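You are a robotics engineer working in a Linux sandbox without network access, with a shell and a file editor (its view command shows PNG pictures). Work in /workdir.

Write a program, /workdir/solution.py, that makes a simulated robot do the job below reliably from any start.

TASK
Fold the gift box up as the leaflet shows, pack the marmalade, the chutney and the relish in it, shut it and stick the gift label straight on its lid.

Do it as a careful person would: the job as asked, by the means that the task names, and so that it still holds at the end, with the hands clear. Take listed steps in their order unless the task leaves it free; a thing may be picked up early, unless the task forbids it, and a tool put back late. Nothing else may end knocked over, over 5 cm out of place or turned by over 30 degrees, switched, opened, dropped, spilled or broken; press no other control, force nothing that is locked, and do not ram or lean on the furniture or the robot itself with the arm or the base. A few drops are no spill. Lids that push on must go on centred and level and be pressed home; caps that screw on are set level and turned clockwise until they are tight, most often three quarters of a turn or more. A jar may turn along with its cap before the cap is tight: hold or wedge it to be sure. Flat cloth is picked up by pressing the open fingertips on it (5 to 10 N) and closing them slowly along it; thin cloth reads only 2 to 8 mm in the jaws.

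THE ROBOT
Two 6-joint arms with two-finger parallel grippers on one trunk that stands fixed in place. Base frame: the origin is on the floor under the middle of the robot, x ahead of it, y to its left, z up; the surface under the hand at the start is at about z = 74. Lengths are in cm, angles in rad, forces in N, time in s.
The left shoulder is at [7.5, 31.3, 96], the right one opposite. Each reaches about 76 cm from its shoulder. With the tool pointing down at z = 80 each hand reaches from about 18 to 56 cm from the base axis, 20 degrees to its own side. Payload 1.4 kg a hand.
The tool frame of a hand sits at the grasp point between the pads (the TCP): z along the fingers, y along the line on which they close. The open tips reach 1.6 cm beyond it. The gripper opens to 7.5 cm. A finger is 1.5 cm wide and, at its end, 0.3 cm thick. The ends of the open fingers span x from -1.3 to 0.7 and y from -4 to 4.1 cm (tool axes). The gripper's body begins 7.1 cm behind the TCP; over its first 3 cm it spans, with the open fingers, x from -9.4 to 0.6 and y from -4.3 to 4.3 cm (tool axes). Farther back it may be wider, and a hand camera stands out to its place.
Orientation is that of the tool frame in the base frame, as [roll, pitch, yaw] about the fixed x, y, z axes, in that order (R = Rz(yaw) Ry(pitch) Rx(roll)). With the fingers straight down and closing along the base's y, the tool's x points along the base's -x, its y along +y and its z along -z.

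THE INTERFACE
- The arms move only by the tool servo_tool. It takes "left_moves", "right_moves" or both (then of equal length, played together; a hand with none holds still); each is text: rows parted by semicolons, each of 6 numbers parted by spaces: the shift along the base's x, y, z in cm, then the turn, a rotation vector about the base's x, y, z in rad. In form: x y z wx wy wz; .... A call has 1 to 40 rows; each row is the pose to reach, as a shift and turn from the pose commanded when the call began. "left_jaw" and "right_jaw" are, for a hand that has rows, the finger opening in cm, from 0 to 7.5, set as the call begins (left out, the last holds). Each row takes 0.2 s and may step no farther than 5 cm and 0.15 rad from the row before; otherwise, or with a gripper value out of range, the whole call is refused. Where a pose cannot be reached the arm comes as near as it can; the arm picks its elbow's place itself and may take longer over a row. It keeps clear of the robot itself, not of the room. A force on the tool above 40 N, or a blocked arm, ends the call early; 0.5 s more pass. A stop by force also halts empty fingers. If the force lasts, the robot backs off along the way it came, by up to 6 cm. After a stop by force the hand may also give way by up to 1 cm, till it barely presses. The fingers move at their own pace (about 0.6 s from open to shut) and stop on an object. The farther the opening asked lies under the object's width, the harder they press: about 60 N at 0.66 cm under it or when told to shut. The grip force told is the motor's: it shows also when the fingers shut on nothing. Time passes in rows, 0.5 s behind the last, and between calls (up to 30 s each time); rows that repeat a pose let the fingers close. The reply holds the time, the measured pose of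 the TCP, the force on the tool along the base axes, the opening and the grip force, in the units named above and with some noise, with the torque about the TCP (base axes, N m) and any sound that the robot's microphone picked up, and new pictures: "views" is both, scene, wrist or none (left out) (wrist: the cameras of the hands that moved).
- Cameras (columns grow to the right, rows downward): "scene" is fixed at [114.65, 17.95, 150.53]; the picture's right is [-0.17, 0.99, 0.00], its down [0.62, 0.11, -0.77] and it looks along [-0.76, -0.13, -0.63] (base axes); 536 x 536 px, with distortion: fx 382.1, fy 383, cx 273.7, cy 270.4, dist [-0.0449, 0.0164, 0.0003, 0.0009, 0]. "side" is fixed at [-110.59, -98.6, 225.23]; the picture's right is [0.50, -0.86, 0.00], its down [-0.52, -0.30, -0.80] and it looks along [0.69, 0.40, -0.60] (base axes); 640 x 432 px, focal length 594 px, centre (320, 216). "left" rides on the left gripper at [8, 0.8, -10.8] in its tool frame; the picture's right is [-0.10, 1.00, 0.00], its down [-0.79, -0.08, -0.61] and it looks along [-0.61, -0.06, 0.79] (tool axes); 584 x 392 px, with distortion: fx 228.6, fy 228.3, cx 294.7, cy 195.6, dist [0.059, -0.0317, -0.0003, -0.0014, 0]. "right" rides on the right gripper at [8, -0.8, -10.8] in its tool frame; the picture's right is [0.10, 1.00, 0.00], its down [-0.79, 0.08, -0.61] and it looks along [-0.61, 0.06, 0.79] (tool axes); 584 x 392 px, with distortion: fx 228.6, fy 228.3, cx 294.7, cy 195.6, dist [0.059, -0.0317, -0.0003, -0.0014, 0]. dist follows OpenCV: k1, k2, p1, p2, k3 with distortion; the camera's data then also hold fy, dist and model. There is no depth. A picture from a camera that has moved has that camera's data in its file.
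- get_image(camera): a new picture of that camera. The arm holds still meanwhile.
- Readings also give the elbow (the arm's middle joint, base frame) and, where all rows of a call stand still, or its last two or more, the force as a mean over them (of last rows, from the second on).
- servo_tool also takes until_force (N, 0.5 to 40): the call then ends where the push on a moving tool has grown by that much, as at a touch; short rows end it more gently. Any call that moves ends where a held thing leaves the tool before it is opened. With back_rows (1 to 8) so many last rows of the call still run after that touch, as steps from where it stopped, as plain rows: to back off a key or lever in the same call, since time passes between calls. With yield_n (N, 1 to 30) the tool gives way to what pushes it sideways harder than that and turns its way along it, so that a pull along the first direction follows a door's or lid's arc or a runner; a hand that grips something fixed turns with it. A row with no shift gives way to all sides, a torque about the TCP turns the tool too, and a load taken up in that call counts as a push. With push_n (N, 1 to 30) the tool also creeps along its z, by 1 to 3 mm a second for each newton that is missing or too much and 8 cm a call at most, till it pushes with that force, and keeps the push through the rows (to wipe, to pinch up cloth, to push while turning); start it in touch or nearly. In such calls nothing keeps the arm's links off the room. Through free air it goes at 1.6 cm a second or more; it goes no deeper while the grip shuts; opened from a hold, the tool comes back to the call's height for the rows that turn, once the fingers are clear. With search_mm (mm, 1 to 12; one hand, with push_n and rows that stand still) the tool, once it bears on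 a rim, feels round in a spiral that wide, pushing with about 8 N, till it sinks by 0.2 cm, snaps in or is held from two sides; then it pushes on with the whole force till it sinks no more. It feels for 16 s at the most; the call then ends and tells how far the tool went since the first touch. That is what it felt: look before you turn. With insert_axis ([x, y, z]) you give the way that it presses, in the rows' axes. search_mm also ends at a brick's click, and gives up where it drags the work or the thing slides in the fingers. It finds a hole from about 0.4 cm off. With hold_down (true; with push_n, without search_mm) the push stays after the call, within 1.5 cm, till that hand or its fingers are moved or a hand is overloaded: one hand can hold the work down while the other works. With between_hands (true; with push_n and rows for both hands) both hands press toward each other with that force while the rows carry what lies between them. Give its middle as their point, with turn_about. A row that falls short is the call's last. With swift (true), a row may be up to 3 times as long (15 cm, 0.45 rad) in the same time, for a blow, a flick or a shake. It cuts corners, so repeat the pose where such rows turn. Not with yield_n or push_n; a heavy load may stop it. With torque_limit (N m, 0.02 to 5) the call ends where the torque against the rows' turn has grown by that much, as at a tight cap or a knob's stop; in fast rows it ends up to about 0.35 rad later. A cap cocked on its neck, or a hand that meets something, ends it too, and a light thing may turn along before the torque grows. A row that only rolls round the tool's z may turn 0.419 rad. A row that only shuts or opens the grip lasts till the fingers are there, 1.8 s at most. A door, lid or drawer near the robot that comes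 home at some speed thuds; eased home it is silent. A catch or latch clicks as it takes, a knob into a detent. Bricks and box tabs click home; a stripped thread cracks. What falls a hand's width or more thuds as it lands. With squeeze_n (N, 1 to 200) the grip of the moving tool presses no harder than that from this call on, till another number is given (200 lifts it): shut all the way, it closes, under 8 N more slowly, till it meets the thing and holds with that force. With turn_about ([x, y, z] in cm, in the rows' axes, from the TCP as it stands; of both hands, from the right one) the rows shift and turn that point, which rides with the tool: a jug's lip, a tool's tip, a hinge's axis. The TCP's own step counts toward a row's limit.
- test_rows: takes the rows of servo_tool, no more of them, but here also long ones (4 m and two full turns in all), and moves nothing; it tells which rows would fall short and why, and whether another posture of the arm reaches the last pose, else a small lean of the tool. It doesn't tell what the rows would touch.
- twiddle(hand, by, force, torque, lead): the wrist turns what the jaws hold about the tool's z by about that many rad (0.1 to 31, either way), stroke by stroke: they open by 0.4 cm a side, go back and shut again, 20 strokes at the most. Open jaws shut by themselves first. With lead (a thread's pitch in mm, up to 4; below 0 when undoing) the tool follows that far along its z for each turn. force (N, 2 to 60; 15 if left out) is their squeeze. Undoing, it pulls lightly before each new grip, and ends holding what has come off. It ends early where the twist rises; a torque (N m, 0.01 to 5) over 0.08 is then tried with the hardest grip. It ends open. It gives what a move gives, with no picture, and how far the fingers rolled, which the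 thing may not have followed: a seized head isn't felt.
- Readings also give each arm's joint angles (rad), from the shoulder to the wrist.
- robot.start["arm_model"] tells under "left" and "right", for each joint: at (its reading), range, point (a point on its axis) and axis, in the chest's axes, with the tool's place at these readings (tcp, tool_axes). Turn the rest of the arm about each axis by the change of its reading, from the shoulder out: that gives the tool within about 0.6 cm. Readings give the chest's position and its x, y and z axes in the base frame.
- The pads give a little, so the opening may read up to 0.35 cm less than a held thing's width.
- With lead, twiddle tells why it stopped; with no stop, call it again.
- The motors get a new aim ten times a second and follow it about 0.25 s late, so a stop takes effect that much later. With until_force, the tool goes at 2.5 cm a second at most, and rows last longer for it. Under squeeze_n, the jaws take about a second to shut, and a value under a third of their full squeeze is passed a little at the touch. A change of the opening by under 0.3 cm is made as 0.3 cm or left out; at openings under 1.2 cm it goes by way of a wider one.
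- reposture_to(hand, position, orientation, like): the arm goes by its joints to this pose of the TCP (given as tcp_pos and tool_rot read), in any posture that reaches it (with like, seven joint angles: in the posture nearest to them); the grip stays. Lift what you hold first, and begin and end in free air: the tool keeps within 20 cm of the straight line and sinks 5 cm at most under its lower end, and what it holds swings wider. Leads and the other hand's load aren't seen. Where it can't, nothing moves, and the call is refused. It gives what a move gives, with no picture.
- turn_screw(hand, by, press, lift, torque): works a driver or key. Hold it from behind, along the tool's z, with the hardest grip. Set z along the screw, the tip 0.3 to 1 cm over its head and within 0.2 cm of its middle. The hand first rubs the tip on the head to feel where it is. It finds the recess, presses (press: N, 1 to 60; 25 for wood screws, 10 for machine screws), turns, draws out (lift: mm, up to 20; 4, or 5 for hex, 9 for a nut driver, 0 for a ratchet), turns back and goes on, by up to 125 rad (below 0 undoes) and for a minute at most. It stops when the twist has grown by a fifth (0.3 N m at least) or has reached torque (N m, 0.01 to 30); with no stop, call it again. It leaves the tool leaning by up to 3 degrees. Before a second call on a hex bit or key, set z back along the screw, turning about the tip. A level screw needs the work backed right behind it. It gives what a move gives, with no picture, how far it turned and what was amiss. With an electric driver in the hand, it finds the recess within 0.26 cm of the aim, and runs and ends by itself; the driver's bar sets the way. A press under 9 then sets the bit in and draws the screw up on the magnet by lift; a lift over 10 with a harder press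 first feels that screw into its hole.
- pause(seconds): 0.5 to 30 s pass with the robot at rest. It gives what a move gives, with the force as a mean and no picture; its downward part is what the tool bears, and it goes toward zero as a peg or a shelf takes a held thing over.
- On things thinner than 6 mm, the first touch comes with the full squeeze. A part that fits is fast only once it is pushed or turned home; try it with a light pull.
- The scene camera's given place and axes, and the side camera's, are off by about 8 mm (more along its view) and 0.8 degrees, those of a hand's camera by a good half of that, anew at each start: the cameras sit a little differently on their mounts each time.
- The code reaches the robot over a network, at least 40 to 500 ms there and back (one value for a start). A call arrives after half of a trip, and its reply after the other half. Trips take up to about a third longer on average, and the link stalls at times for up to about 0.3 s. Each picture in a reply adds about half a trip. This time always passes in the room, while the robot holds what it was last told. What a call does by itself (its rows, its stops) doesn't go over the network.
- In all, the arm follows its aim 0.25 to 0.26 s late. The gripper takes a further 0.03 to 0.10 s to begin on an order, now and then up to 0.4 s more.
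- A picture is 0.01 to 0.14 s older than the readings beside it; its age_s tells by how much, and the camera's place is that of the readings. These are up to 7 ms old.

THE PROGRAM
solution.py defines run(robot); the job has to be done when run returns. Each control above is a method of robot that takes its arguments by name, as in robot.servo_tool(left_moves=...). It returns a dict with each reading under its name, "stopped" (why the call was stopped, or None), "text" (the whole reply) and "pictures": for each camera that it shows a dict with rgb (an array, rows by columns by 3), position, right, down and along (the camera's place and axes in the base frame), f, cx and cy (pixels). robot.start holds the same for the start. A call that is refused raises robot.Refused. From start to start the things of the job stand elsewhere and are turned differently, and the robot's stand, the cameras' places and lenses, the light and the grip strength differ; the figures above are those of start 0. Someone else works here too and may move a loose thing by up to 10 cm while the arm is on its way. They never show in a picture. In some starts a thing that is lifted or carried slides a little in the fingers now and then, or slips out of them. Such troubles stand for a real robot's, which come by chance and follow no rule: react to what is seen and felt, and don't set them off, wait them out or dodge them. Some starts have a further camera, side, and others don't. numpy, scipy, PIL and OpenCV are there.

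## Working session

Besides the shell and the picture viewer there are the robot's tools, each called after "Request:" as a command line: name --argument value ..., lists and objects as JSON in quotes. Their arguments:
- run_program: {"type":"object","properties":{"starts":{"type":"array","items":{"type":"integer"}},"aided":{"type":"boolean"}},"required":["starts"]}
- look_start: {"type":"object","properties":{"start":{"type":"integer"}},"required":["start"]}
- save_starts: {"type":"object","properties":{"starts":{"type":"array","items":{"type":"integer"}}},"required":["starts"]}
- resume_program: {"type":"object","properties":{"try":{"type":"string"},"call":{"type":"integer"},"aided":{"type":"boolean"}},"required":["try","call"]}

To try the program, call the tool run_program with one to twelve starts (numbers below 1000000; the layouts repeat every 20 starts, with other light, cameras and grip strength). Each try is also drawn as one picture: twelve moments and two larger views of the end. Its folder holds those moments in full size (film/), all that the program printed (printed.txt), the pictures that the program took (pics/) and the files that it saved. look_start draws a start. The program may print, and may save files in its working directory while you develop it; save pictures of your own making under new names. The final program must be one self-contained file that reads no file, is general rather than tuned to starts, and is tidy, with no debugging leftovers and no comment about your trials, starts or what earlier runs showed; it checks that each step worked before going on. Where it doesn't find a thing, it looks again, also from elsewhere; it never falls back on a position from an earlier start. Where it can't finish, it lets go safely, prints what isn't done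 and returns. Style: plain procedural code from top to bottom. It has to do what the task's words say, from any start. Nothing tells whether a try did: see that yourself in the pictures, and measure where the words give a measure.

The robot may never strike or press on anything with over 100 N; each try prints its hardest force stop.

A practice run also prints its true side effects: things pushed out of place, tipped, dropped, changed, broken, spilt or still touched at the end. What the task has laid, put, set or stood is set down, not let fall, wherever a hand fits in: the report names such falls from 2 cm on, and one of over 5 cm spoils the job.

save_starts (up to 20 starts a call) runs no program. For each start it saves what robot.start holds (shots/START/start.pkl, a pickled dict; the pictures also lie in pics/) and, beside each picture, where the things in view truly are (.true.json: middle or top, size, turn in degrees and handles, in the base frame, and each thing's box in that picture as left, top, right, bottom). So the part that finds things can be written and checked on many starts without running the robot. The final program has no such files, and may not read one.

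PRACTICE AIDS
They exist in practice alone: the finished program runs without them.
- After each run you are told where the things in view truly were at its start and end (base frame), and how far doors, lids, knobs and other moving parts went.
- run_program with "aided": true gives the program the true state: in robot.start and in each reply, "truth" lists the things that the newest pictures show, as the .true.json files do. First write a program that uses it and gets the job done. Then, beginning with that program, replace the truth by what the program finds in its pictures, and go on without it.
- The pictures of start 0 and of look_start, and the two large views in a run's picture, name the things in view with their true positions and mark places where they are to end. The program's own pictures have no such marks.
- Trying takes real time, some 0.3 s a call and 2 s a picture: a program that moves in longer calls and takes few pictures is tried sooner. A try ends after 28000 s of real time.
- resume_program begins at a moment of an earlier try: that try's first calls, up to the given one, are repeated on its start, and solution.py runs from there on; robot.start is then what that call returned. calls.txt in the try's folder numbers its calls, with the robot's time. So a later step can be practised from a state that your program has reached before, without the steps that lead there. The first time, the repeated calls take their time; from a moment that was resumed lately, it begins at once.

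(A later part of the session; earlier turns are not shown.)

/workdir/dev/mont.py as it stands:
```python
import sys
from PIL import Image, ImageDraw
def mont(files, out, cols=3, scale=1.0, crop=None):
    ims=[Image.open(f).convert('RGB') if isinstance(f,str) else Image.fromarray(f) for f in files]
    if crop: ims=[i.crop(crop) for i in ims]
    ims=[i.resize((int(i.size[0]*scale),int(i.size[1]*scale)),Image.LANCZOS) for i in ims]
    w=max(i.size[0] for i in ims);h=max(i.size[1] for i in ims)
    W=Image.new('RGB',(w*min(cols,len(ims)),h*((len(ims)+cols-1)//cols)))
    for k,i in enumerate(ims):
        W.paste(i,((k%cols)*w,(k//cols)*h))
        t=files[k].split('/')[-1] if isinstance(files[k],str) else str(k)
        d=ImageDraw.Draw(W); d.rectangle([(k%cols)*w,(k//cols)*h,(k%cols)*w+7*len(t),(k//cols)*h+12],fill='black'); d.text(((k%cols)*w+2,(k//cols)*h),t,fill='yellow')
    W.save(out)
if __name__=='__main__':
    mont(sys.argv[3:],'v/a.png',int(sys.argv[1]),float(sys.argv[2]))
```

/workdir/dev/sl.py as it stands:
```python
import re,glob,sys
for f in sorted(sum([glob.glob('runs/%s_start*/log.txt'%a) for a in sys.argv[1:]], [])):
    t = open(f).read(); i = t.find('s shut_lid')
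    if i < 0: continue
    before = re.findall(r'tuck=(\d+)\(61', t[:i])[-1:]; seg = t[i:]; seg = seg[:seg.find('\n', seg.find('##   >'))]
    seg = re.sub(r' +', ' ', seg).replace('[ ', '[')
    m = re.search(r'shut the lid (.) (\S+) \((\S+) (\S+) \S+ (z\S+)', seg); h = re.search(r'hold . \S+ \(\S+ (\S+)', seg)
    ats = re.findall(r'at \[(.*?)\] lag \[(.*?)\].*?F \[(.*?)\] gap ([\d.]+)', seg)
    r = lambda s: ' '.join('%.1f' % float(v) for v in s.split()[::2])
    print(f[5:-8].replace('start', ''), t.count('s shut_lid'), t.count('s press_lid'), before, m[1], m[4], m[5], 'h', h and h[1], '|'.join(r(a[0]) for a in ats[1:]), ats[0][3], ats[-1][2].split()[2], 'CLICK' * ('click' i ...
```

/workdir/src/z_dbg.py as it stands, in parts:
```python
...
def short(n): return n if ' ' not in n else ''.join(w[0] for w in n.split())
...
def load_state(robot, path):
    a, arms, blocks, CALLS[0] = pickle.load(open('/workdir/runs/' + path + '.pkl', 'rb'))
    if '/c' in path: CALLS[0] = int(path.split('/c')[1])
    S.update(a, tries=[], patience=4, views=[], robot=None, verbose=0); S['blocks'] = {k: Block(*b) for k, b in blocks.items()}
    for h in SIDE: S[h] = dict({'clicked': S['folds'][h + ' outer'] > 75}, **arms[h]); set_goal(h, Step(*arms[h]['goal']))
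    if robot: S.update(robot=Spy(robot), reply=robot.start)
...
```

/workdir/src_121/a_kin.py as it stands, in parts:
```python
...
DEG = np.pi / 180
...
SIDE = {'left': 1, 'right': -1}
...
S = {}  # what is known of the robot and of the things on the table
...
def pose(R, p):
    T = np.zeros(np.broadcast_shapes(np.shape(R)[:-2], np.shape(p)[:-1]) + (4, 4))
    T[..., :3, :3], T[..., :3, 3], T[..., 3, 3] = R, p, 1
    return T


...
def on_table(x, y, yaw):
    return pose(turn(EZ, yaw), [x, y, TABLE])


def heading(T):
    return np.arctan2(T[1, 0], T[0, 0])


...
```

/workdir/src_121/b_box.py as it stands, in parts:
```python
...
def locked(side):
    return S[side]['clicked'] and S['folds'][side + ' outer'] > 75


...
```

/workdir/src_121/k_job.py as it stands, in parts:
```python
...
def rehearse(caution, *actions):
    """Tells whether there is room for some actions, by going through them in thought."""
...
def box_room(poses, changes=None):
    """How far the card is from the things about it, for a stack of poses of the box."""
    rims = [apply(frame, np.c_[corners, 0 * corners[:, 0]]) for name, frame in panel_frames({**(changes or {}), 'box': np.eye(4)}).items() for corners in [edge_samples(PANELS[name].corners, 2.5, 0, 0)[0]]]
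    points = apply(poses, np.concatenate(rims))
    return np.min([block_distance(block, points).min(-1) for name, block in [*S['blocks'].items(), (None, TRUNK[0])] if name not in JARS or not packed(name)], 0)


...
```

```bash
cd /workdir; for s in 123 126; do echo "== $s"; awk '/s crease_flaps/{f=1} f' runs/121_start$s/log.txt | tr -s ' ' | sed -E 's/rot \[[^]]*\] //' | grep -v "tight:\|^[0-9]* {" | cut -c1-170 | head -75; done
```

```text
== 123
719 ## 1351s crease_flaps l 
719 take the lid l 1.19 (7.9 6.9 13.5 z-1-8-5 x-2+5-7) (5.7 6.9 13.8 z+0-8-5 x-0+5-8) (7.9 6.9 13.5 z-1-8-5 x-2+5-7)
723 glance 0.51 [-0.04 -0.18]
725 lid at [ 5.89 7.15 13.69] lag [-0.24 -0.23 0.13] F [ 2. -1. -1.] gap 0.23 34.5
725 fold its wing r 1.18 (11.4 -12.5 13.7 z+0+8-5 x+0+5+8) (5.3 -10.0 13.7 z+0+8-5 x+0+5+8) (5.7 -6.4 13.7 z+0+8-5 x+0+5+8)
729 glance 0.41 [-0.72 0.01]
731 clamp at [ 5.02 -6.34 13.06] lag [0.63 0.12 0.76] F [ 4. -2. -0.] gap 0.57 22.9
733 fold its wing l 1.29 (11.5 12.5 13.8 z+0-9-2 x-0+2-9) (5.3 10.0 13.8 z+0-9-2 x-0+2-9) (5.7 6.3 13.8 z+0-9-2 x-0+2-9)
737 glance 0.47 [-0.59 -0.04]
739 clamp at [ 5.27 6.58 13.39] lag [ 0.38 -0.36 0.43] F [-2. 2. 1.] gap 0.53 23.6
741 push 0 r 0.60 (6.4 1.2 21.6 z-0+6-7 x-7-5-4) (2.0 1.2 19.6 z-0+6-7 x-7-5-4) (1.7 1.2 15.8 z-0+6-7 x-7-5-4)
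751 at [ 1.96 0.87 16.1 ] lag [-0.21 0.13 -0.07] F [-2. -2. 3.] gap 0.0 42.7
762 ## > q0.50 42 -6 5 (0.1 -0.7 3) lid=-9(0) tuck=-6(61)
762 ## 1442s crease_flaps l 
762 fold its wing l 1.72 (5.6 9.8 12.9 z-0-9-1 x-1+1-9) (6.3 6.9 12.8 z-0-9-1 x-1+1-9) (6.6 6.3 12.7 z-0-9-1 x-1+1-9)
766 glance 0.47 [-0.37 -0.08]
768 clamp at [ 6.34 6.33 12.8 ] lag [ 0.3 -0.11 -0.06] F [-5. 3. 1.] gap 0.53 22.9
768 push 0 r 0.16 (9.3 1.1 21.1 z+2+4-8 x-9-1-2) (4.9 1.1 20.6 z+2+4-8 x-9-1-2) (3.4 1.1 16.3 z+2+4-8 x-9-1-2)
779 at [ 3.47 0.86 16.63] lag [-0.15 0.14 -0.15] F [ 1. -0. 9.] gap 0.0 43.0
790 ## > q0.48 42 -6 4 (0.0 -0.2 -0) 
790 ## 1492s shut_lid l 
790 shut the lid l -0.15 (7.2 1.5 20.6 z+1-6-7 x+1+7-6) (-1.5 1.5 11.3 z+1-6-7 x+1+7-6) (-4.6 1.5 6.5 z+1-6-7 x+1+7-6)
794 glance 0.50 [-0.3 -0.06]
795 at [-4.83 1.98 12.81] lag [ 0.16 0.02 -0.07] F [ 4. -2. 3.] gap 4.52 0.7
795 hold r 0.10 (6.7 -5.9 4.4 z-2+4-8 x-9+0+2) (-1.4 1.5 13.2 z+0-6-7 x+0+7-6)
799 glance 0.42 [0.18 0.04]
800 at [ 6.39 -6.13 7.35] lag [ 0.26 0.24 -2.97] F [-6. -5. 13.] gap 0.0 42.6
801 at [-1.18 2.77 11.18] lag [-1.6 -0.77 1.12] F [-5. 3. -0.] gap 4.52 0.1
801 at [ 5.03 -5.42 7.45] lag [ 1.62 -0.48 -3.07] F [ 0. -3. 13.] gap 0.0 42.9
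802 at [-2.47 1.88 7.92] lag [-2.55 0.12 -1.31] F [ 4. -3. 0.] gap 4.52 0.1
804 at [-1.43 2.98 6.72] lag [ 0.48 -0.98 -0.08] F [-3. 4. 16.] gap 7.18 0.0
813 ## > q0.61 41 -5 2 (-1.4 0.8 -2) lw=111(105) lid=52(91) rw=107(102) tuck=52(90)
813 ## 1529s shut_lid l 
813 shut the lid l -0.16 (-4.3 1.5 13.3 z+1-4-8 x+1+8-4) (-1.5 1.5 11.2 z+1-4-8 x+1+8-4) (-4.6 1.5 6.4 z+1-4-8 x+1+8-4)
813 hold r 0.11 (6.6 -5.9 4.4 z-2+4-8 x-9-0+2) (-4.3 1.5 13.3 z+1-4-8 x+1+8-4)
817 glance 0.30 [-0.05 -0.25] [-0.04 -0.18]
818 at [ 5.79 -5.92 7.32] lag [ 0.86 0.03 -2.94] F [ 3. -6. 14.] gap 0.0 43.1
819 at [ 0.28 2.09 12.2 ] lag [-3.07 -0.09 0.1 ] F [-6. 3. -0.] gap 4.6 0.1
819 at [ 4.51 -5.29 7.36] lag [ 2.13 -0.6 -2.98] F [ 7. -4. 12.] gap 0.0 42.7
820 at [-2.1 2.07 7.61] lag [-2.91 -0.07 -1.01] F [ 5. -3. -0.] gap 4.6 0.0
822 at [-1.3 2.74 6.73] lag [ 0.35 -0.74 -0.08] F [-2. 2. 13.] gap 7.18 0.0
831 ## > q0.61 39 -4 1 (-1.1 1.4 -1) lw=106(111) lid=54(91) tuck=45(90)
831 ## 1558s shut_lid l 
831 shut the lid l -0.16 (-4.6 -0.5 13.2 z+1-4-8 x+1+8-4) (-1.5 -0.5 11.2 z+1-4-8 x+1+8-4) (-4.6 -0.5 6.4 z+1-4-8 x+1+8-4)
831 hold r -0.06 (6.6 -5.9 4.4 z-3+5-7 x-8-3+2) (-4.6 -0.5 13.2 z+1-4-8 x+1+8-4)
835 glance 0.23 [-0.74 -1.27] [-0.66 -1.01]
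835 ## 1564s TROUBLE the box has been moved
842 ## > q0.62 39 -3 -1 (-0.3 1.1 -2) 
842 ## 1570s shut_lid l 
842 shut the lid l -0.16 (-4.5 1.5 12.4 z-2-4-8 x-1+8-4) (-1.5 1.5 11.2 z+1-4-8 x+1+8-4) (-4.6 1.5 6.4 z+1-4-8 x+1+8-4)
842 hold r 0.12 (6.6 -3.9 4.4 z-4+5-7 x-8-3+2) (-4.5 1.5 12.4 z-2-4-8 x-1+8-4)
846 glance 0.21 [-0.7 -1.38] [-0.8 -1.61]
846 ## 1576s TROUBLE the box has been moved
853 ## > q0.62 39 -1 -2 (0.0 1.2 -2) lw=110(105)
== 126
582 ## 1190s crease_flaps l 
582 take the lid l 0.12 (7.9 6.9 13.4 z-2-7-5 x+2-6+7) (5.7 6.9 13.8 z+0-7-6 x+0-6+7) (7.9 6.9 13.4 z-2-7-5 x+2-6+7)
586 glance 0.59 [-0.08 0.1 ]
588 lid at [ 6.04 7.16 13.88] lag [-0.39 -0.24 -0.06] F [ 3. -0. 0.] gap 0.23 55.8
588 fold its wing r 1.24 (11.4 -12.5 13.7 z+0+8-4 x-0-4-8) (5.3 -10.0 13.7 z+0+8-4 x-0-4-8) (5.7 -6.3 13.7 z+0+8-4 x-0-4-8)
592 glance 0.54 [-0.25 -0.1 ]
594 clamp at [ 5.27 -6.6 13.23] lag [0.38 0.38 0.59] F [-2. -1. 1.] gap 0.54 23.7
596 fold its wing l 1.29 (11.5 12.5 13.8 z+0-9-2 x-0+2-9) (5.3 10.0 13.8 z+0-9-2 x-0+2-9) (5.7 6.3 13.8 z+0-9-2 x-0+2-9)
600 glance 0.55 [-0.28 0.39]
602 clamp at [ 5.22 6.64 13.6 ] lag [ 0.43 -0.42 0.22] F [-1. 3. 1.] gap 0.55 23.0
604 push 0 r 0.60 (6.3 1.2 21.6 z-2+7-5 x-3-6-6) (2.0 1.2 19.6 z-2+7-5 x-3-6-6) (1.6 1.2 16.0 z-2+7-5 x-3-6-6)
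614 at [ 1.6 0.78 16.33] lag [ 0.09 0.22 -0.19] F [-0. -3. 9.] gap 0.0 42.9
625 ## > q0.44 39 -5 -2 (0.4 -0.4 2) lid=-7(0) tuck=49(61)
625 ## 1283s shut_lid l 
625 shut the lid l -0.15 (6.9 -0.5 21.1 z+1-6-7 x+1+7-6) (-1.5 -0.5 11.3 z+1-6-7 x+1+7-6) (-4.6 -0.5 6.5 z+1-6-7 x+1+7-6)
629 glance 0.62 [-0.1 0.03]
630 at [-4.65 0.19 12.87] lag [-0.02 -0.19 -0.13] F [ 4. -3. 2.] gap 4.54 1.3
630 hold r 0.17 (6.6 -1.9 4.4 z-4+3-7 x+0+8+3) (-1.4 -0.5 13.2 z+0-6-7 x+0+7-6)
634 glance 0.50 [-0.08 0.17]
635 at [ 6.72 -2.02 4.05] lag [-0.12 0.11 0.34] F [0. 0. 2.] gap 0.0 43.4
636 at [-2.71 -0.23 12.15] lag [-0.07 0.23 0.14] F [-10. 2. 4.] gap 4.54 1.6
636 at [ 5.92 -1.83 4.05] lag [ 0.67 -0.09 0.34] F [-0. -0. 1.] gap 0.0 43.1
637 at [-3.89 -0.12 8.07] lag [-1.13 0.12 -1.46] F [ 0. -1. 3.] gap 4.58 2.7
639 at [-0.68 0.1 6.78] lag [-0.27 -0.1 -0.13] F [-0. -2. 11.] gap 7.21 0.6
648 ## > q0.57 40 -5 -2 (0.0 -0.2 -0) lw=80(104) lid=49(91) rw=80(103) tuck=52(90)
648 ## 1329s crease_flaps l 
648 fold its wing l 0.87 (0.2 11.6 11.1 z+4-7-4 x+5+6-5) (-0.0 7.7 10.8 z+4-7-4 x+5+6-5) (0.3 6.4 11.2 z+4-7-4 x+5+6-5)
652 glance 0.51 [-0.31 0.07]
654 clamp at [ 0.17 6.58 10.91] lag [ 0.04 -0.36 0.43] F [2. 1. 1.] gap 0.55 27.5
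654 fold its wing r 0.84 (0.2 -11.5 11.2 z+2+9-2 x+7-2-6) (-0.1 -7.7 10.9 z+2+9-2 x+7-2-6) (0.3 -6.3 11.3 z+2+9-2 x+7-2-6)
658 glance 0.41 [-0.43 0.03]
660 clamp at [ 0.31 -6.41 10.86] lag [-0.1 0.19 0.48] F [ 1. -2. 2.] gap 0.55 23.4
671 ## > q0.54 40 -5 -1 (0.3 -0.2 1) lid=44(49) rw=87(102) tuck=28(52)
671 ## 1375s crease_flaps l 
671 fold its wing l 1.27 (-0.0 10.0 11.0 z+2-9-2 x+6+2-6) (0.4 7.0 11.5 z+2-9-2 x+6+2-6) (0.7 6.3 11.7 z+2-9-2 x+6+2-6)
675 glance 0.46 [-0.05 0.06]
677 clamp at [ 0.66 6.36 11.62] lag [-0.04 -0.14 0.16] F [1. 0. 3.] gap 0.55 23.0
677 fold its wing r 1.50 (0.3 -11.1 11.4 z+3+8-3 x+6-4-6) (0.4 -7.5 11.4 z+3+8-3 x+6-4-6) (0.7 -6.3 11.7 z+3+8-3 x+6-4-6)
681 glance 0.46 [-0.45 -0.05]
683 clamp at [ 0.75 -6.43 11.6 ] lag [-0.12 0.21 0.18] F [ 0. -2. 2.] gap 0.58 23.2
685 push 0 r 0.60 (-5.7 1.2 16.2 z+2+7-5 x+7-5-3) (-6.0 1.2 13.0 z+2+7-5 x+7-5-3) (-3.8 1.2 10.5 z+2+7-5 x+7-5-3)
694 at [-3.91 1.19 10.93] lag [ 0.03 -0.19 -0.24] F [-7. -2. 4.] gap 0.0 34.3
705 ## > q0.56 40 -5 5 (0.5 -0.1 6) rw=91(102) tuck=49(61)
705 ## 1449s shut_lid l 
705 shut the lid l -0.16 (-3.3 1.5 15.2 z+1-4-8 x+1+8-4) (-1.5 1.5 11.2 z+1-4-8 x+1+8-4) (-4.6 1.5 6.4 z+1-4-8 x+1+8-4)
705 hold r -0.07 (6.7 -1.8 4.4 z+0+6-7 x-9-1-1) (-3.3 1.5 15.2 z+1-4-8 x+1+8-4)
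709 glance 0.51 [-0.17 -0.27] [-0.01 -0.12]
710 at [ 6.97 -1.98 4.48] lag [-0.27 0.16 -0.06] F [-1. -1. 2.] gap 0.0 35.0
711 at [ 0.33 2.14 12.14] lag [-3.11 -0.14 0.15] F [-6. 4. -2.] gap 4.51 0.1
711 at [ 4.93 -1.75 4.32] lag [ 1.77 -0.08 0.09] F [ 1. -1. 1.] gap 0.0 34.5
712 at [-1.89 2.03 7.94] lag [-3.13 -0.03 -1.34] F [ 5. -3. 1.] gap 4.51 0.0
714 at [-0.36 2.11 7.96] lag [-0.59 -0.11 -1.32] F [ 4. 2. 16.] gap 7.15 0.0
723 ## > q0.58 38 -5 3 (-2.5 0.2 -1) lw=79(103) lid=54(91) rw=86(91) tuck=34(90)
723 ## 1482s crease_flaps l 
723 fold its wing l 0.22 (-0.1 11.6 10.8 z+3-8-2 x+7+4-5) (-0.4 7.7 10.4 z+3-8-2 x+7+4-5) (-0.1 6.3 10.8 z+3-8-2 x+7+4-5)
727 glance 0.49 [-0.2 0.04]
729 clamp at [-0.24 6.43 10.66] lag [ 0.09 -0.21 0.23] F [2. 0. 0.] gap 0.53 23.7
729 fold its wing r 0.24 (-0.2 -11.2 10.4 z+6+5-4 x-4+7+3) (-0.3 -7.6 10.4 z+6+5-4 x-4+7+3) (0.0 -6.4 10.8 z+6+5-4 x-4+7+3)
733 glance 0.51 [-0.31 0.07]
735 clamp at [-0.2 -6.6 10.78] lag [0.06 0.38 0.11] F [ 2. -2. -4.] gap 0.55 53.3
737 push 0 r 0.60 (-7.2 1.1 13.9 z+5+5-6 x-1-6-6) (-6.3 1.1 10.3 z+5+5-6 x-1-6-6) (-4.1 1.1 8.9 z+5+5-6 x-1-6-6)
745 at [-4.06 1.82 9.96] lag [-0.16 -0.82 -0.89] F [-8. -2. 2.] gap 0.0 42.5
756 ## > q0.56 38 -6 13 (0.7 -0.3 9) lid=49(54) rw=97(102) tuck=53(61)
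```

```bash
cd /workdir; grep -E "##|no room|!!|sprung" runs/121_start129/log.txt | tail -32 | tr -s ' ' | cut -c1-190; ls runs/121_start129/*.pkl | tr '\n' ' ' | sed 's/runs.121_start129.//g'; python3 dev/sl.py 121 | cut -c1-170
```

```text
180 ## > q0.62 33 -0 15 (-1.0 -0.1 -0) tuck=-0(-16)
180 ## 351s fold_ear l lfe
180 ## 351s TROUBLE the left hand finds no free way
187 ## > q0.63 33 -0 15 (-0.0 0.0 -0) 
187 ## 379s fold_ear l lfe
204 ## > q0.65 33 -0 15 (0.0 -0.0 0) front=63(77) lfe=90(83)
204 ## 429s fold_ear l lbe
222 ## > q0.69 33 -0 19 (-0.7 0.3 4) back=47(67) lbe=96(83)
222 ## 475s fold_ear r rfe
239 ## > q0.68 33 -0 20 (-0.0 -0.1 0) rfe=92(83)
239 ## 517s fold_ear r rbe
257 ## > q0.67 33 -0 20 (0.0 -0.1 -0) rbe=87(83)
257 no room: the left hand has no room to hold the walls up
257 ## 557s move [34. 12. 24.] c0.0 n9
271 ## > q0.65 35 12 21 (0.7 -0.1 -3) back=55(47) li=10(13)
271 ## 608s raise_side r 
293 ## > q0.64 35 12 21 (0.0 0.0 0) ri=19(14)
293 ## 659s close_side r 
319 ## > q0.65 35 12 22 (0.1 0.3 1) lfe=95(90) lid=-25(-21)
377 sprung ['right'] 0.577240246207824 [90]
377 ## > q0.58 35 13 25 (0.8 0.8 3) back=83(92) front=82(90) lbe=97(87) rbe=81(89) rfe=81(92)
377 no room: the right hand has no room to roll its side over
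377 no room: the left hand has no room to raise its side
384 ## > q0.60 35 13 25 (0.0 -0.0 -0) 
384 no room: the right hand has no room to roll its side over
384 no room: the left hand has no room to raise its side
391 ## > q0.61 35 13 25 (0.0 0.0 -0) 
391 no room: the right hand has no room to roll its side over
391 no room: the left hand has no room to raise its side
398 ## > q0.61 35 13 25 (-0.0 0.0 -0) 
398 no room: the right hand has no room to roll its side over
398 no room: the left hand has no room to raise its side
c110.pkl c129.pkl c143.pkl c176.pkl c183.pkl c200.pkl c218.pkl c235.pkl c253.pkl c267.pkl c289.pkl c373.pkl c380.pkl c387.pkl c394.pkl c49.pkl c67.pkl c86.pkl replies.pkl views.pkl 121_121 1 0 ['45'] l 1.5 z+1-4-8 h -3.9 6.8 3.9|-2.9 11.7|6.1 4.2|-3.9 7.5|-0.9 6.0 4.46 6.  lid=83
121_122 1 0 ['48'] l 1.5 z+3-4-7 h 0.2 7.0 4.5|-3.3 11.7|6.2 4.4|-4.4 7.0|-2.2 6.4 3.81 8. 
121_123 4 0 [] l 1.5 z+1-6-7 h -5.9 6.4 7.3|-1.2 11.2|5.0 7.5|-2.5 7.9|-1.4 6.7 4.52 16.  lid=52 tuck=52
121_125 1 0 ['47'] l 1.5 z+1-4-8 h -3.9 6.7 4.4|-2.8 12.0|6.1 4.5|-4.0 7.7|-1.0 6.3 4.54 7.  lid=85
121_126 2 0 ['49'] l -0.5 z+1-6-7 h -1.9 6.7 4.0|-2.7 12.2|5.9 4.0|-3.9 8.1|-0.7 6.8 4.54 11.  lid=49 tuck=52
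121_128 2 0 ['44'] l -0.5 z+1-6-7 h -5.9 6.5 4.4|-2.5 12.4|6.1 4.3|-3.9 8.2|-0.7 6.7 4.65 7.  lid=48 tuck=66
121_130 1 0 ['42'] l -0.5 z+1-6-7 h -5.9 6.6 4.4|-3.2 11.8|6.2 4.3|-4.2 7.3|-0.7 6.2 4.56 9. 
121_132 1 0 ['51'] l 1.5 z+1-4-8 h -3.9 6.7 3.9|-3.0 11.9|6.1 4.5|-4.0 7.7|-0.7 6.3 4.54 8.  lid=85
121_134 1 0 [] l 1.5 z+1-4-8 h -3.8 6.7 4.4|-2.8 12.0|6.3 4.2|-4.3 7.4|-1.0 6.2 4.55 7.  lid=85 tuck=94
121_136 1 0 ['44'] l 1.5 z+1-4-8 h -3.9 6.5 4.1|-2.7 11.9|6.2 4.2|-3.7 7.6|-0.7 6.3 4.47 7. 
121_138 1 0 ['43'] l 1.5 z+3-6-6 h -1.8 6.8 4.5|-3.0 11.9|6.3 4.6|-4.3 7.0|-2.0 6.3 3.76 10.  lid=84
```

```bash
cd /workdir; cat > dev/t24.py <<'E'
exec(open('dev/o.py').read()); load_state(None,'121_start129/c373')
print({short(k): round(v) for k, v in S['folds'].items()}, [locked(h) for h in SIDE], box_room(S['box'][None]))
for k,b in S['blocks'].items(): print(k, b.pose[:3,3], round(heading(b.pose)/DEG), b.low, b.high)
S['verbose']=1
for t in [S['box'], on_table(36,0,10*DEG), on_table(40,-10,-8*DEG)]:
    print(rehearse(0, partial(relocate,'right',t)), S.get('why'))
load_state(None,'121_start123/c809')
for k,b in S['blocks'].items(): print(k, b.pose[:3,3], round(heading(b.pose)/DEG), b.low, b.high)
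E
OMP_NUM_THREADS=1 python3 - < dev/t24.py; awk '$1>=293 && $1<=377' runs/121_start129/log.txt | tr -s ' ' | sed -E 's/rot \[[^]]*\] //' | cut -c1-150 | head -50
python3 - <<'E'
import pickle, cv2, numpy as np
f=open('/workdir/runs/121_start123/views.pkl','rb'); ims=[]
while 1:
    try: v=pickle.load(f)
    except EOFError: break
    if v['call'] in (798,799,815,816,817): im=cv2.imdecode(v['view'][0],1)[...,::-1]; print(v['call'], v['view'][4]); ims.append((v['view'][4],im))
out=[cv2.resize(im[100:400,100:400] if n=='scene' else im,(600,600) if n=='scene' else (894,600)) for n,im in ims if n!='side']
cv2.imwrite('/workdir/v1.png', np.vstack([np.hstack([out[0],out[-3]]),np.hstack([out[-1],out[-2]])]))
E
```

```text
{'base': 0, 'front': 82, 'back': 83, 'lid': -24, 'tuck': 0, 'lfe': 92, 'lbe': 97, 'lw': 0, 'lo': 0, 'lt': 0, 'li': 12, 'rfe': 81, 'rbe': 81, 'rw': 0, 'ro': 90, 'rt': 88, 'ri': 93} [False, False] [0.01]
leaflet [67.45 -3.98 74.  ] -5 [-0.5, -22, 0] [16, 22, 32]
tray [40.  32.5 74.8] 126 [-13.5, -6, -1] [13.5, 6, 0.5]
feeder [ 42.  -31.5  81.5] -18 [-1.2, -6, -7.5] [9.8, 6, -0.4]
marmalade [43.5 27.4 78.8] 0 [-2, -2, -4.2] [2, 2, 0]
chutney [38.9 34.4 78.8] 0 [-2, -2, -4.2] [2, 2, 0]
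relish [34.5 41.  78.8] 0 [-2, -2, -4.2] [2, 2, 0]
True the left hand has no room to raise its side
True the left hand has no room to raise its side
True the left hand has no room to raise its side
leaflet [64.97 -4.92 74.  ] 15 [-0.5, -22, 0] [16, 22, 32]
tray [31.5 23.  74.8] 9 [-13.5, -6, -1] [13.5, 6, 0.5]
feeder [ 49.5 -38.5  81.5] 30 [-1.2, -6, -7.5] [9.8, 6, -0.4]
marmalade [42.61 -9.58 78.48] 0 [-2, -2, -4.2] [2, 2, 0]
chutney [39.94 -5.1  78.48] 0 [-2, -2, -4.2] [2, 2, 0]
relish [42.52 -0.02 78.48] 0 [-2, -2, -4.2] [2, 2, 0]
293 ## > q0.64 35 12 21 (0.0 0.0 0) ri=19(14)
293 ## 659s close_side r 
293 hold the walls up l -0.26 (4.2 6.8 7.0 z-0-6-7 x+0-7+6) (1.6 7.1 6.4 z-0-6-7 x+0-7+6) (0.2 7.2 5.4 z-0-6-7 x+0-7+6)
293 tight: step 7 of 10 left wing#53 -0.26
293 take the front wall r -0.16 (-7.2 -4.5 3.1 z+4+2-8 x+1-9-2) (-5.6 -4.5 3.4 z-0+2-9 x-0-9-2) (-5.6 -4.5 3.4 z-0+2-9 x-0-9-2)
293 tight: step 0 of 5 trunk#18 0.07
297 glance 0.65 [-0.04 -0.11]
302 landed at [5.2 9.27 6.64] lag [ 0.2 -0.2 0.15] F [-2. -0. 10.] gap 1.81 0.0
303 drawn at [1.07 9.64 4.99] lag [ 0.29 -0.15 0.25] F [-1. -0. 21.] gap 1.76 0.0
305 push 0 r -36.00 (4.0 6.0 15.6 z-0-1-9 x-8+3+0) (8.5 6.0 15.3 z-0-1-9 x-8+3+0) (12.4 6.0 12.9 z-0-1-9 x-8+3+0)
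305 push 0 r 0.81 (4.4 3.1 15.9 z+8+4-1 x-4+8+0) (8.9 3.1 15.5 z+8+4-1 x-4+8-2) (12.7 3.1 13.1 z+8+4-1 x-4+7-4)
313 at [12.59 2.94 13.34] lag [-0.13 0.06 -0.26] F [-1. 1. 4.] gap 0.0 41.1
319 ## > q0.65 35 12 22 (0.1 0.3 1) lfe=95(90) lid=-25(-21)
319 roll its side over r 0.44 (-0.0 -13.8 6.3 z+6+5-5 x-7+4-4) (-0.0 -9.5 3.8 z+6-0-7 x-7+0-6) (-0.0 -9.4 5.6 z+6-0-7 x-7-0-6)
322 at [ 0.43 -9.92 4.1 ] lag [-0.43 -0.3 -0.46] F [-1. -3. 4.] gap 4.4 0.8
323 at [ 0.16 -10.08 3.75] lag [-0.16 0.12 0.09] F [1. 2. 1.] gap 0.83 59.9
324 at [ -0.2 -10.02 4.88] lag [ 0.2 -0.15 0.76] F [0. 1. 1.] gap 1.46 1.3
325 at [-0.22 -9.95 4.9 ] lag [ 0.22 -0.01 0.74] F [ 0. 1. -0.] gap 0.85 20.9
326 at [-0.19 -9.73 4.88] lag [ 0.19 -0.23 0.46] F [-6. -9. 13.] gap 1.19 60.2
327 at [-0.05 -9.79 4.89] lag [ 0.05 -0.17 0.45] F [ -6. -12. 12.] gap 1.51 60.4
331 at [-0.21 -9.83 4.84] lag [ 0.21 -0.34 0.8 ] F [ 4. 3. -4.] gap 1.39 1.0
332 at [-0.23 -9.84 4.81] lag [ 0.23 -0.12 0.83] F [ 5. 4. -0.] gap 0.83 27.6
333 at [-0.26 -9.64 4.94] lag [ 0.26 -0.32 0.4 ] F [ -5. -10. 11.] gap 1.19 59.9
334 at [-0.16 -9.77 4.82] lag [ 0.16 -0.19 0.52] F [ -5. -10. 12.] gap 1.5 60.0
335 at [-0.18 -9.67 4.88] lag [ 0.18 -0.5 0.76] F [ 4. 4. -2.] gap 1.4 1.0
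336 at [-0.24 -9.74 4.85] lag [ 0.24 -0.22 0.79] F [7. 7. 1.] gap 0.8 46.5
337 at [-0.18 -9.61 4.97] lag [ 0.18 -0.35 0.37] F [-7. -9. 12.] gap 1.22 59.9
338 at [-0.25 -9.63 4.69] lag [ 0.25 -0.33 0.65] F [ -8. -12. 11.] gap 1.53 59.7
342 at [-0.43 -9.68 4.82] lag [ 0.43 -0.49 0.82] F [ 3. 4. -2.] gap 1.39 1.3
343 at [-0.4 -9.66 4.82] lag [ 0.4 -0.3 0.82] F [ 3. 5. -0.] gap 0.83 29.0
344 at [-0.42 -9.48 4.91] lag [ 0.42 -0.48 0.43] F [-7. -9. 12.] gap 1.23 60.0
345 at [-0.42 -9.6 4.63] lag [ 0.42 -0.36 0.71] F [ -7. -10. 12.] gap 1.55 59.8
349 at [-0.55 -9.62 4.73] lag [ 0.55 -0.55 0.91] F [ 3. 5. -3.] gap 1.41 0.7
350 at [-0.51 -9.59 4.79] lag [ 0.51 -0.37 0.85] F [-1. 3. -2.] gap 0.84 24.4
351 at [-0.6 -9.41 4.92] lag [ 0.6 -0.55 0.42] F [ -7. -10. 13.] gap 1.22 59.7
352 at [-0.51 -9.55 4.69] lag [ 0.51 -0.41 0.65] F [ -7. -10. 12.] gap 1.6 60.1
356 at [-0.44 -9.48 4.84] lag [ 0.44 -0.69 0.8 ] F [ 3. 4. -3.] gap 1.41 1.5
357 at [-0.38 -9.54 4.89] lag [ 0.38 -0.42 0.75] F [ 4. 5. -1.] gap 0.85 26.1
358 at [-0.51 -9.36 4.74] lag [ 0.51 -0.6 0.6 ] F [ -7. -11. 12.] gap 1.27 60.2
359 at [-0.55 -9.46 4.63] lag [ 0.55 -0.5 0.71] F [ -7. -10. 13.] gap 1.57 60.0
363 at [-0.4 -9.45 4.83] lag [ 0.4 -0.72 0.81] F [5. 4. 0.] gap 1.41 0.9
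364 at [-0.48 -9.41 4.78] lag [ 0.48 -0.55 0.86] F [ 4. 6. -2.] gap 0.85 24.3
365 at [-0.63 -9.33 4.67] lag [ 0.63 -0.63 0.67] F [ -7. -10. 13.] gap 1.32 60.4
366 at [-0.58 -9.44 4.56] lag [ 0.58 -0.52 0.78] F [ -8. -11. 12.] gap 1.6 60.0
366 at [-0.58 -9.44 4.56] lag [ 0.58 -0.52 0.78] F [ -8. -11. 12.] gap 1.6 60.0
377 sprung ['right'] 0.577240246207824 [90]
377 ## > q0.58 35 13 25 (0.8 0.8 3) back=83(92) front=82(90) lbe=97(87) rbe=81(89) rfe=81(92)
377 no room: the right hand has no room to roll its side over
377 no room: the left hand has no room to raise its side
798 scene
799 side
815 right
816 left
817 scene
```

View /workdir/v1.png

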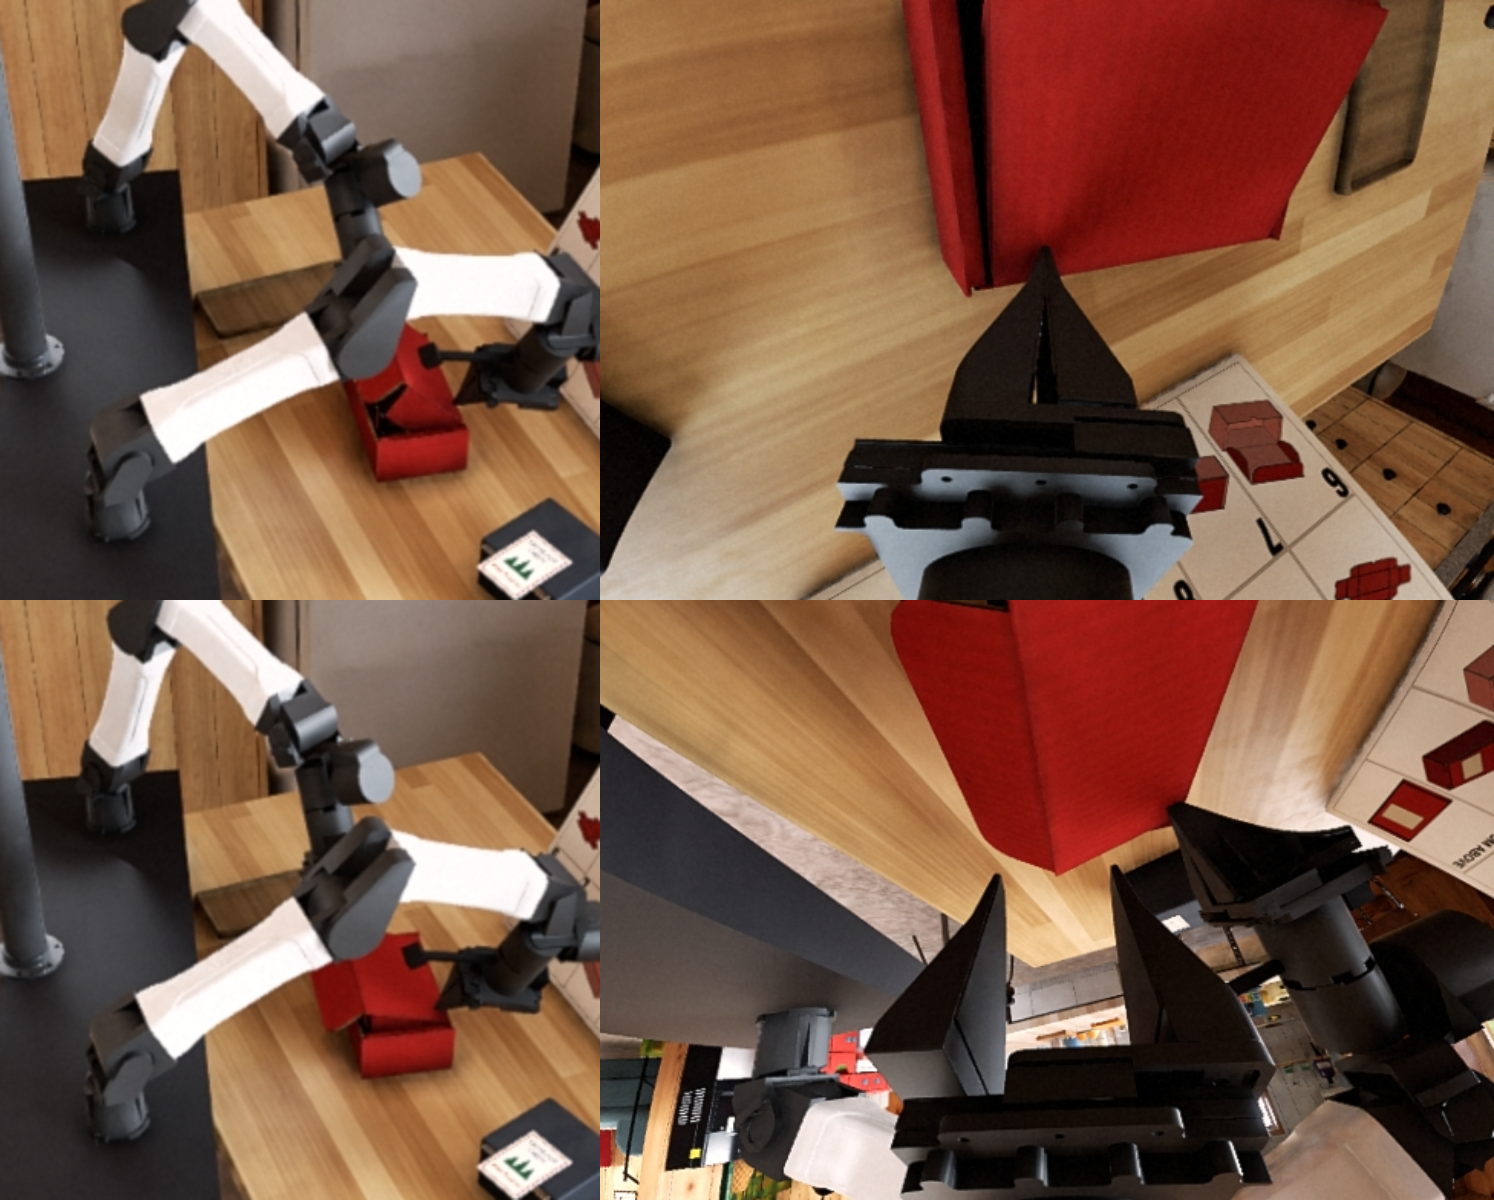

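```bash
cd /workdir; cat > dev/t25.py <<'E'
exec(open('dev/o.py').read()); load_state(None,'121_start129/c373')
S['verbose']=1
for t in [S['box'], on_table(39,6,-4*DEG)]:
    print(rehearse(0, partial(note_box,t), survey, partial(close_side,'right')), S.get('why'))
E
OMP_NUM_THREADS=1 python3 - < dev/t25.py | cut -c1-150; cat dev/ro.py | head -20; python3 dev/ro.py 121 117 | cut -c1-130; grep -h "stopped" -B1 runs/121_start1*/log.txt | tr -s ' ' | cut -c1-130
```

```text
  hold the walls up l 1.12 (1.1 6.8 6.1 z-0-6-7 x+0-7+6) (0.5 7.1 5.7 z-0-6-7 x+0-7+6) (0.2 7.2 5.4 z-0-6-7 x+0-7+6)
  take the front wall r 2.07 (-6.1 -3.0 3.4 z+1+5-7 x+1-8-5) (-5.6 -3.0 3.4 z-0+5-8 x-0-8-5) (-5.6 -3.0 3.4 z-0+5-8 x-0-8-5)
  roll its side over r -0.57 (-0.0 -13.8 5.3 z+3+6-6 x-9+2-2) (0.0 -9.5 3.8 z+3-0-9 x-9+0-3) (0.0 -9.4 5.6 z+3-1-9 x-9-0-3)
    step 0 (0.0 -11.5 0.9 z+2+6-6 x-9+1-1) table#23 -0.54
    step 0 (0.0 -11.5 0.9 z+2+6-6 x-9+1-1) table#23 -0.54
False the right hand has no room to roll its side over
  hold the walls up l 1.59 (1.1 6.9 5.1 z+0-3-9 x+0-9+3) (0.5 7.2 4.8 z+0-3-9 x+0-9+3) (0.2 7.4 4.5 z+0-3-9 x+0-9+3)
  take the front wall r 0.93 (-6.1 -4.5 3.4 z+1+5-7 x+1-8-5) (-5.6 -4.5 3.4 z-0+5-8 x-0-8-5) (-5.6 -4.5 3.4 z-0+5-8 x-0-8-5)
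  roll its side over r -1.24 (1.0 -13.8 5.3 z+6+5-5 x-7+4-4) (-1.0 -9.5 3.8 z+6+0-7 x-7+0-6) (-1.0 -9.4 5.6 z+6-0-7 x-7-0-6)
    step 0 (-0.0 -11.5 0.9 z+2+6-6 x-9+1-1) table#23 -0.54
    step 0 (-0.0 -11.5 0.9 z+2+6-6 x-9+1-1) table#23 -0.54
False the right hand has no room to roll its side over
import re,glob,sys
for f in sorted(glob.glob('runs/%s_start*/log.txt'%sys.argv[1])):
    for m in re.finditer(r'roll its side over (.)(.*?)##', open(f).read(), re.S):
        o=[]
        for l in m[2].split('\n')[1:]:
            if 'click' in l: o.append('*')
            elif ' gap ' in l:
                g=re.search(r'lag \[(.*?)\].*gap ([\d.]+)',l); y=abs(float(g[1].split()[1])); t=g[2]+('(%.0f)'%y if y>1.5 else '')
                if not o or o[-1]!=t or '*' not in o: o.append(t)
            elif 'tilt' in l: o.append('<'+' '.join(re.findall(r' %s([it]=\d+)'%m[1],l))+'>')
        print(f[5:-8].replace('start',''),m[1],*o[1:])
121_121 l 1.82 1.55 1.32 0.99 * 1.16
121_121 r 1.85 1.55 1.42 1.39(3) * 1.58(4) 1.39 0.82 * 1.12 1.42
121_122 r 0.82 1.43 0.82 1.26 * 1.5 1.39 0.85 * 1.26 1.39
121_122 l 1.8 1.63 1.36 1.36(2) * 1.53(3) 1.5 0.85 * 1.12 1.5(2)
121_123 l 1.82 1.71 1.52 1.52 1.71 * 1.41 0.87 * 1.14 1.44 1.37 0.87 1.18 1.41
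121_123 r 1.9 1.48 1.29 1.25(3) * 1.44(4) 1.41 0.87 1.1(2) 1.41(2)
121_125 l 0.85 1.42 0.86 * 1.27 1.5 1.42 0.88 1.19 1.38
121_125 r 1.94 1.48 1.3 0.93(3) * 1.38(4) 1.44 0.88 1.12(2) 1.51(2)
121_126 l 1.57 1.47 1.26 1.12 * 1.43 1.4 0.89 * 1.24 1.57
121_126 r 1.81 1.56 1.4 1.36(3) * 1.51(4) 1.4 0.87 1.12(2) 1.51(2)
121_128 l 0.84 1.27 0.85 1.19 1.38 1.39 0.84 1.23 1.43 1.23 0.82 1.18 1.36 1.4 0.84 1.23 1.43 1.4 0.82 1.2 1.36 1.38 0.81 1.28 * 1
121_128 r 1.93 1.55 1.3 0.93(3) * 1.39(5) 1.42 0.87 1.07(3) 1.5(3)
121_129 r 0.83 1.46 0.85 1.19 1.51 1.39 0.83 1.19 1.5 1.4 0.8 1.22 1.53 1.39 0.83 1.23 1.55 1.41 0.84 1.22 1.6 1.41 0.85 1.27 1.57
121_130 l 0.84 1.43 0.87 1.12 1.3 1.46 0.84 1.21 1.46 1.43 0.81 1.18 1.43 1.4 0.81 1.21 1.43 1.27 0.84 1.21 1.46 1.24 0.84 1.21 1.
121_130 l 0.81 1.43 0.87 1.27 * 1.55 1.24 0.84 * 1.27 1.52
121_130 r 1.98 1.18 0.84 0.93(2) * 1.21(5)
121_132 r 0.84 1.43 0.84 1.26 1.57 1.43 0.84 1.26 1.51 1.26 0.84 1.26 1.51 1.26 0.84 1.26 1.51 1.4 0.84 1.29 1.54 1.43 0.84 1.26 1
121_132 r 0.81 1.43 0.84 1.29 1.54 1.43 0.84 1.26 1.54 1.43 0.81 1.29 1.54 1.26 0.81 1.26 1.51 1.26 0.81 1.23 1.48 1.43 0.84 1.26 
121_132 r 0.81 1.43 0.84 * 1.34 1.68 1.43 0.84 * 1.34 1.6
121_132 l 1.85 1.15 1.12 0.95(2) * 1.34(4) 1.4 0.87 1.09(2) 1.48(2)
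121_134 l 1.82 1.6 1.39 1.37 1.53 1.51 1.1 1.04 * 1.3 1.42 0.88 1.19 1.44
121_134 r 2.0 1.53 1.37 0.94(3) * 1.33(5) 1.42 0.88 1.13(2) 1.51(3)
121_136 l 1.89 1.54 1.43 1.47 1.43 1.38 0.89 * 1.3 1.59 1.44 0.89 1.17 1.33
121_136 r 0.92 1.51 0.82 1.03 * 1.88 1.4 0.85 * 1.17 1.99
121_138 l
121_138 l
121_138 l 0.8 1.44 0.84 1.2 * 1.52 1.4 0.84 * 1.26 1.52
121_138 r 1.88 1.52 1.4 1.04(3) * 1.7(4) 1.44 0.86 1.16 1.52
428 at [0.67 9.2 5.4 ] lag [ 0.33 0.76 -0.06] rot [ 8. -4. -0.] F [-10. 13. 17.] gap 1.16 57.8
429 !! stopped in row 2 (left hand): the force on the tool passed its limit at 55 [0.89 1. 0. 1.2 0.45 2.15 0.23]
431 ## 885s TROUBLE a move ended early: stopped in row 2 (left hand): the force on the tool passed its limit at 55 N (the readings
--
371 glance 0.63 [-0.22 0.15] [0.04 0.09]
373 !! stopped in row 13 (right hand): the force on the tool passed its limit at 4 [ 0.04 0.39 0. 2.94 -0.76 1.51 1.57]
375 ## 798s TROUBLE a move ended early: stopped in row 13 (right hand): the force on the tool passed its limit at 44 N (the readin
--
369 glance 0.40 [-0.08 -0.14] [-0.01 0.28]
371 !! stopped in row 4 (right hand): the force on the tool passed its limit at 40 [ 0.31 0.4 0. 2.42 0.03 0.96 -0.83]
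373 ## 670s TROUBLE a move ended early: stopped in row 4 (right hand): the force on the tool passed its limit at 40 N (the reading
--
96 toe [ 0.01 -0.32 -0.07]
99 !! stopped in row 15 (left hand): the force on the tool passed its limit at 40 [ 0.65 0.88 0. 1.46 0.95 1.09 -0.86]
101 ## 179s TROUBLE a move ended early: stopped in row 15 (left hand): the force on the tool passed its limit at 40 N (the reading
--
95 toe [ 0.11 -0.16 -0.17]
98 !! stopped in row 21 (left hand): the force on the tool passed its limit at 40 [ 0.8 1.11 0. 1.08 1.13 0.94 -0.51]
100 ## 188s TROUBLE a move ended early: stopped in row 21 (left hand): the force on the tool passed its limit at 40 N (the reading
--
518 at [ 2.59 -4.5 5.22] lag [-1.59 -5.46 0.12] rot [-17. 0. -3.] F [-3. -7. 16.] gap 1.21 60.3
519 !! stopped in row 2 (right hand): the force on the tool passed its limit at 51 [ 0.65 0.51 0. 2.16 -0.02 2.2 0.28]
521 ## 1141s TROUBLE a move ended early: stopped in row 2 (right hand): the force on the tool passed its limit at 51 N (the readin
```

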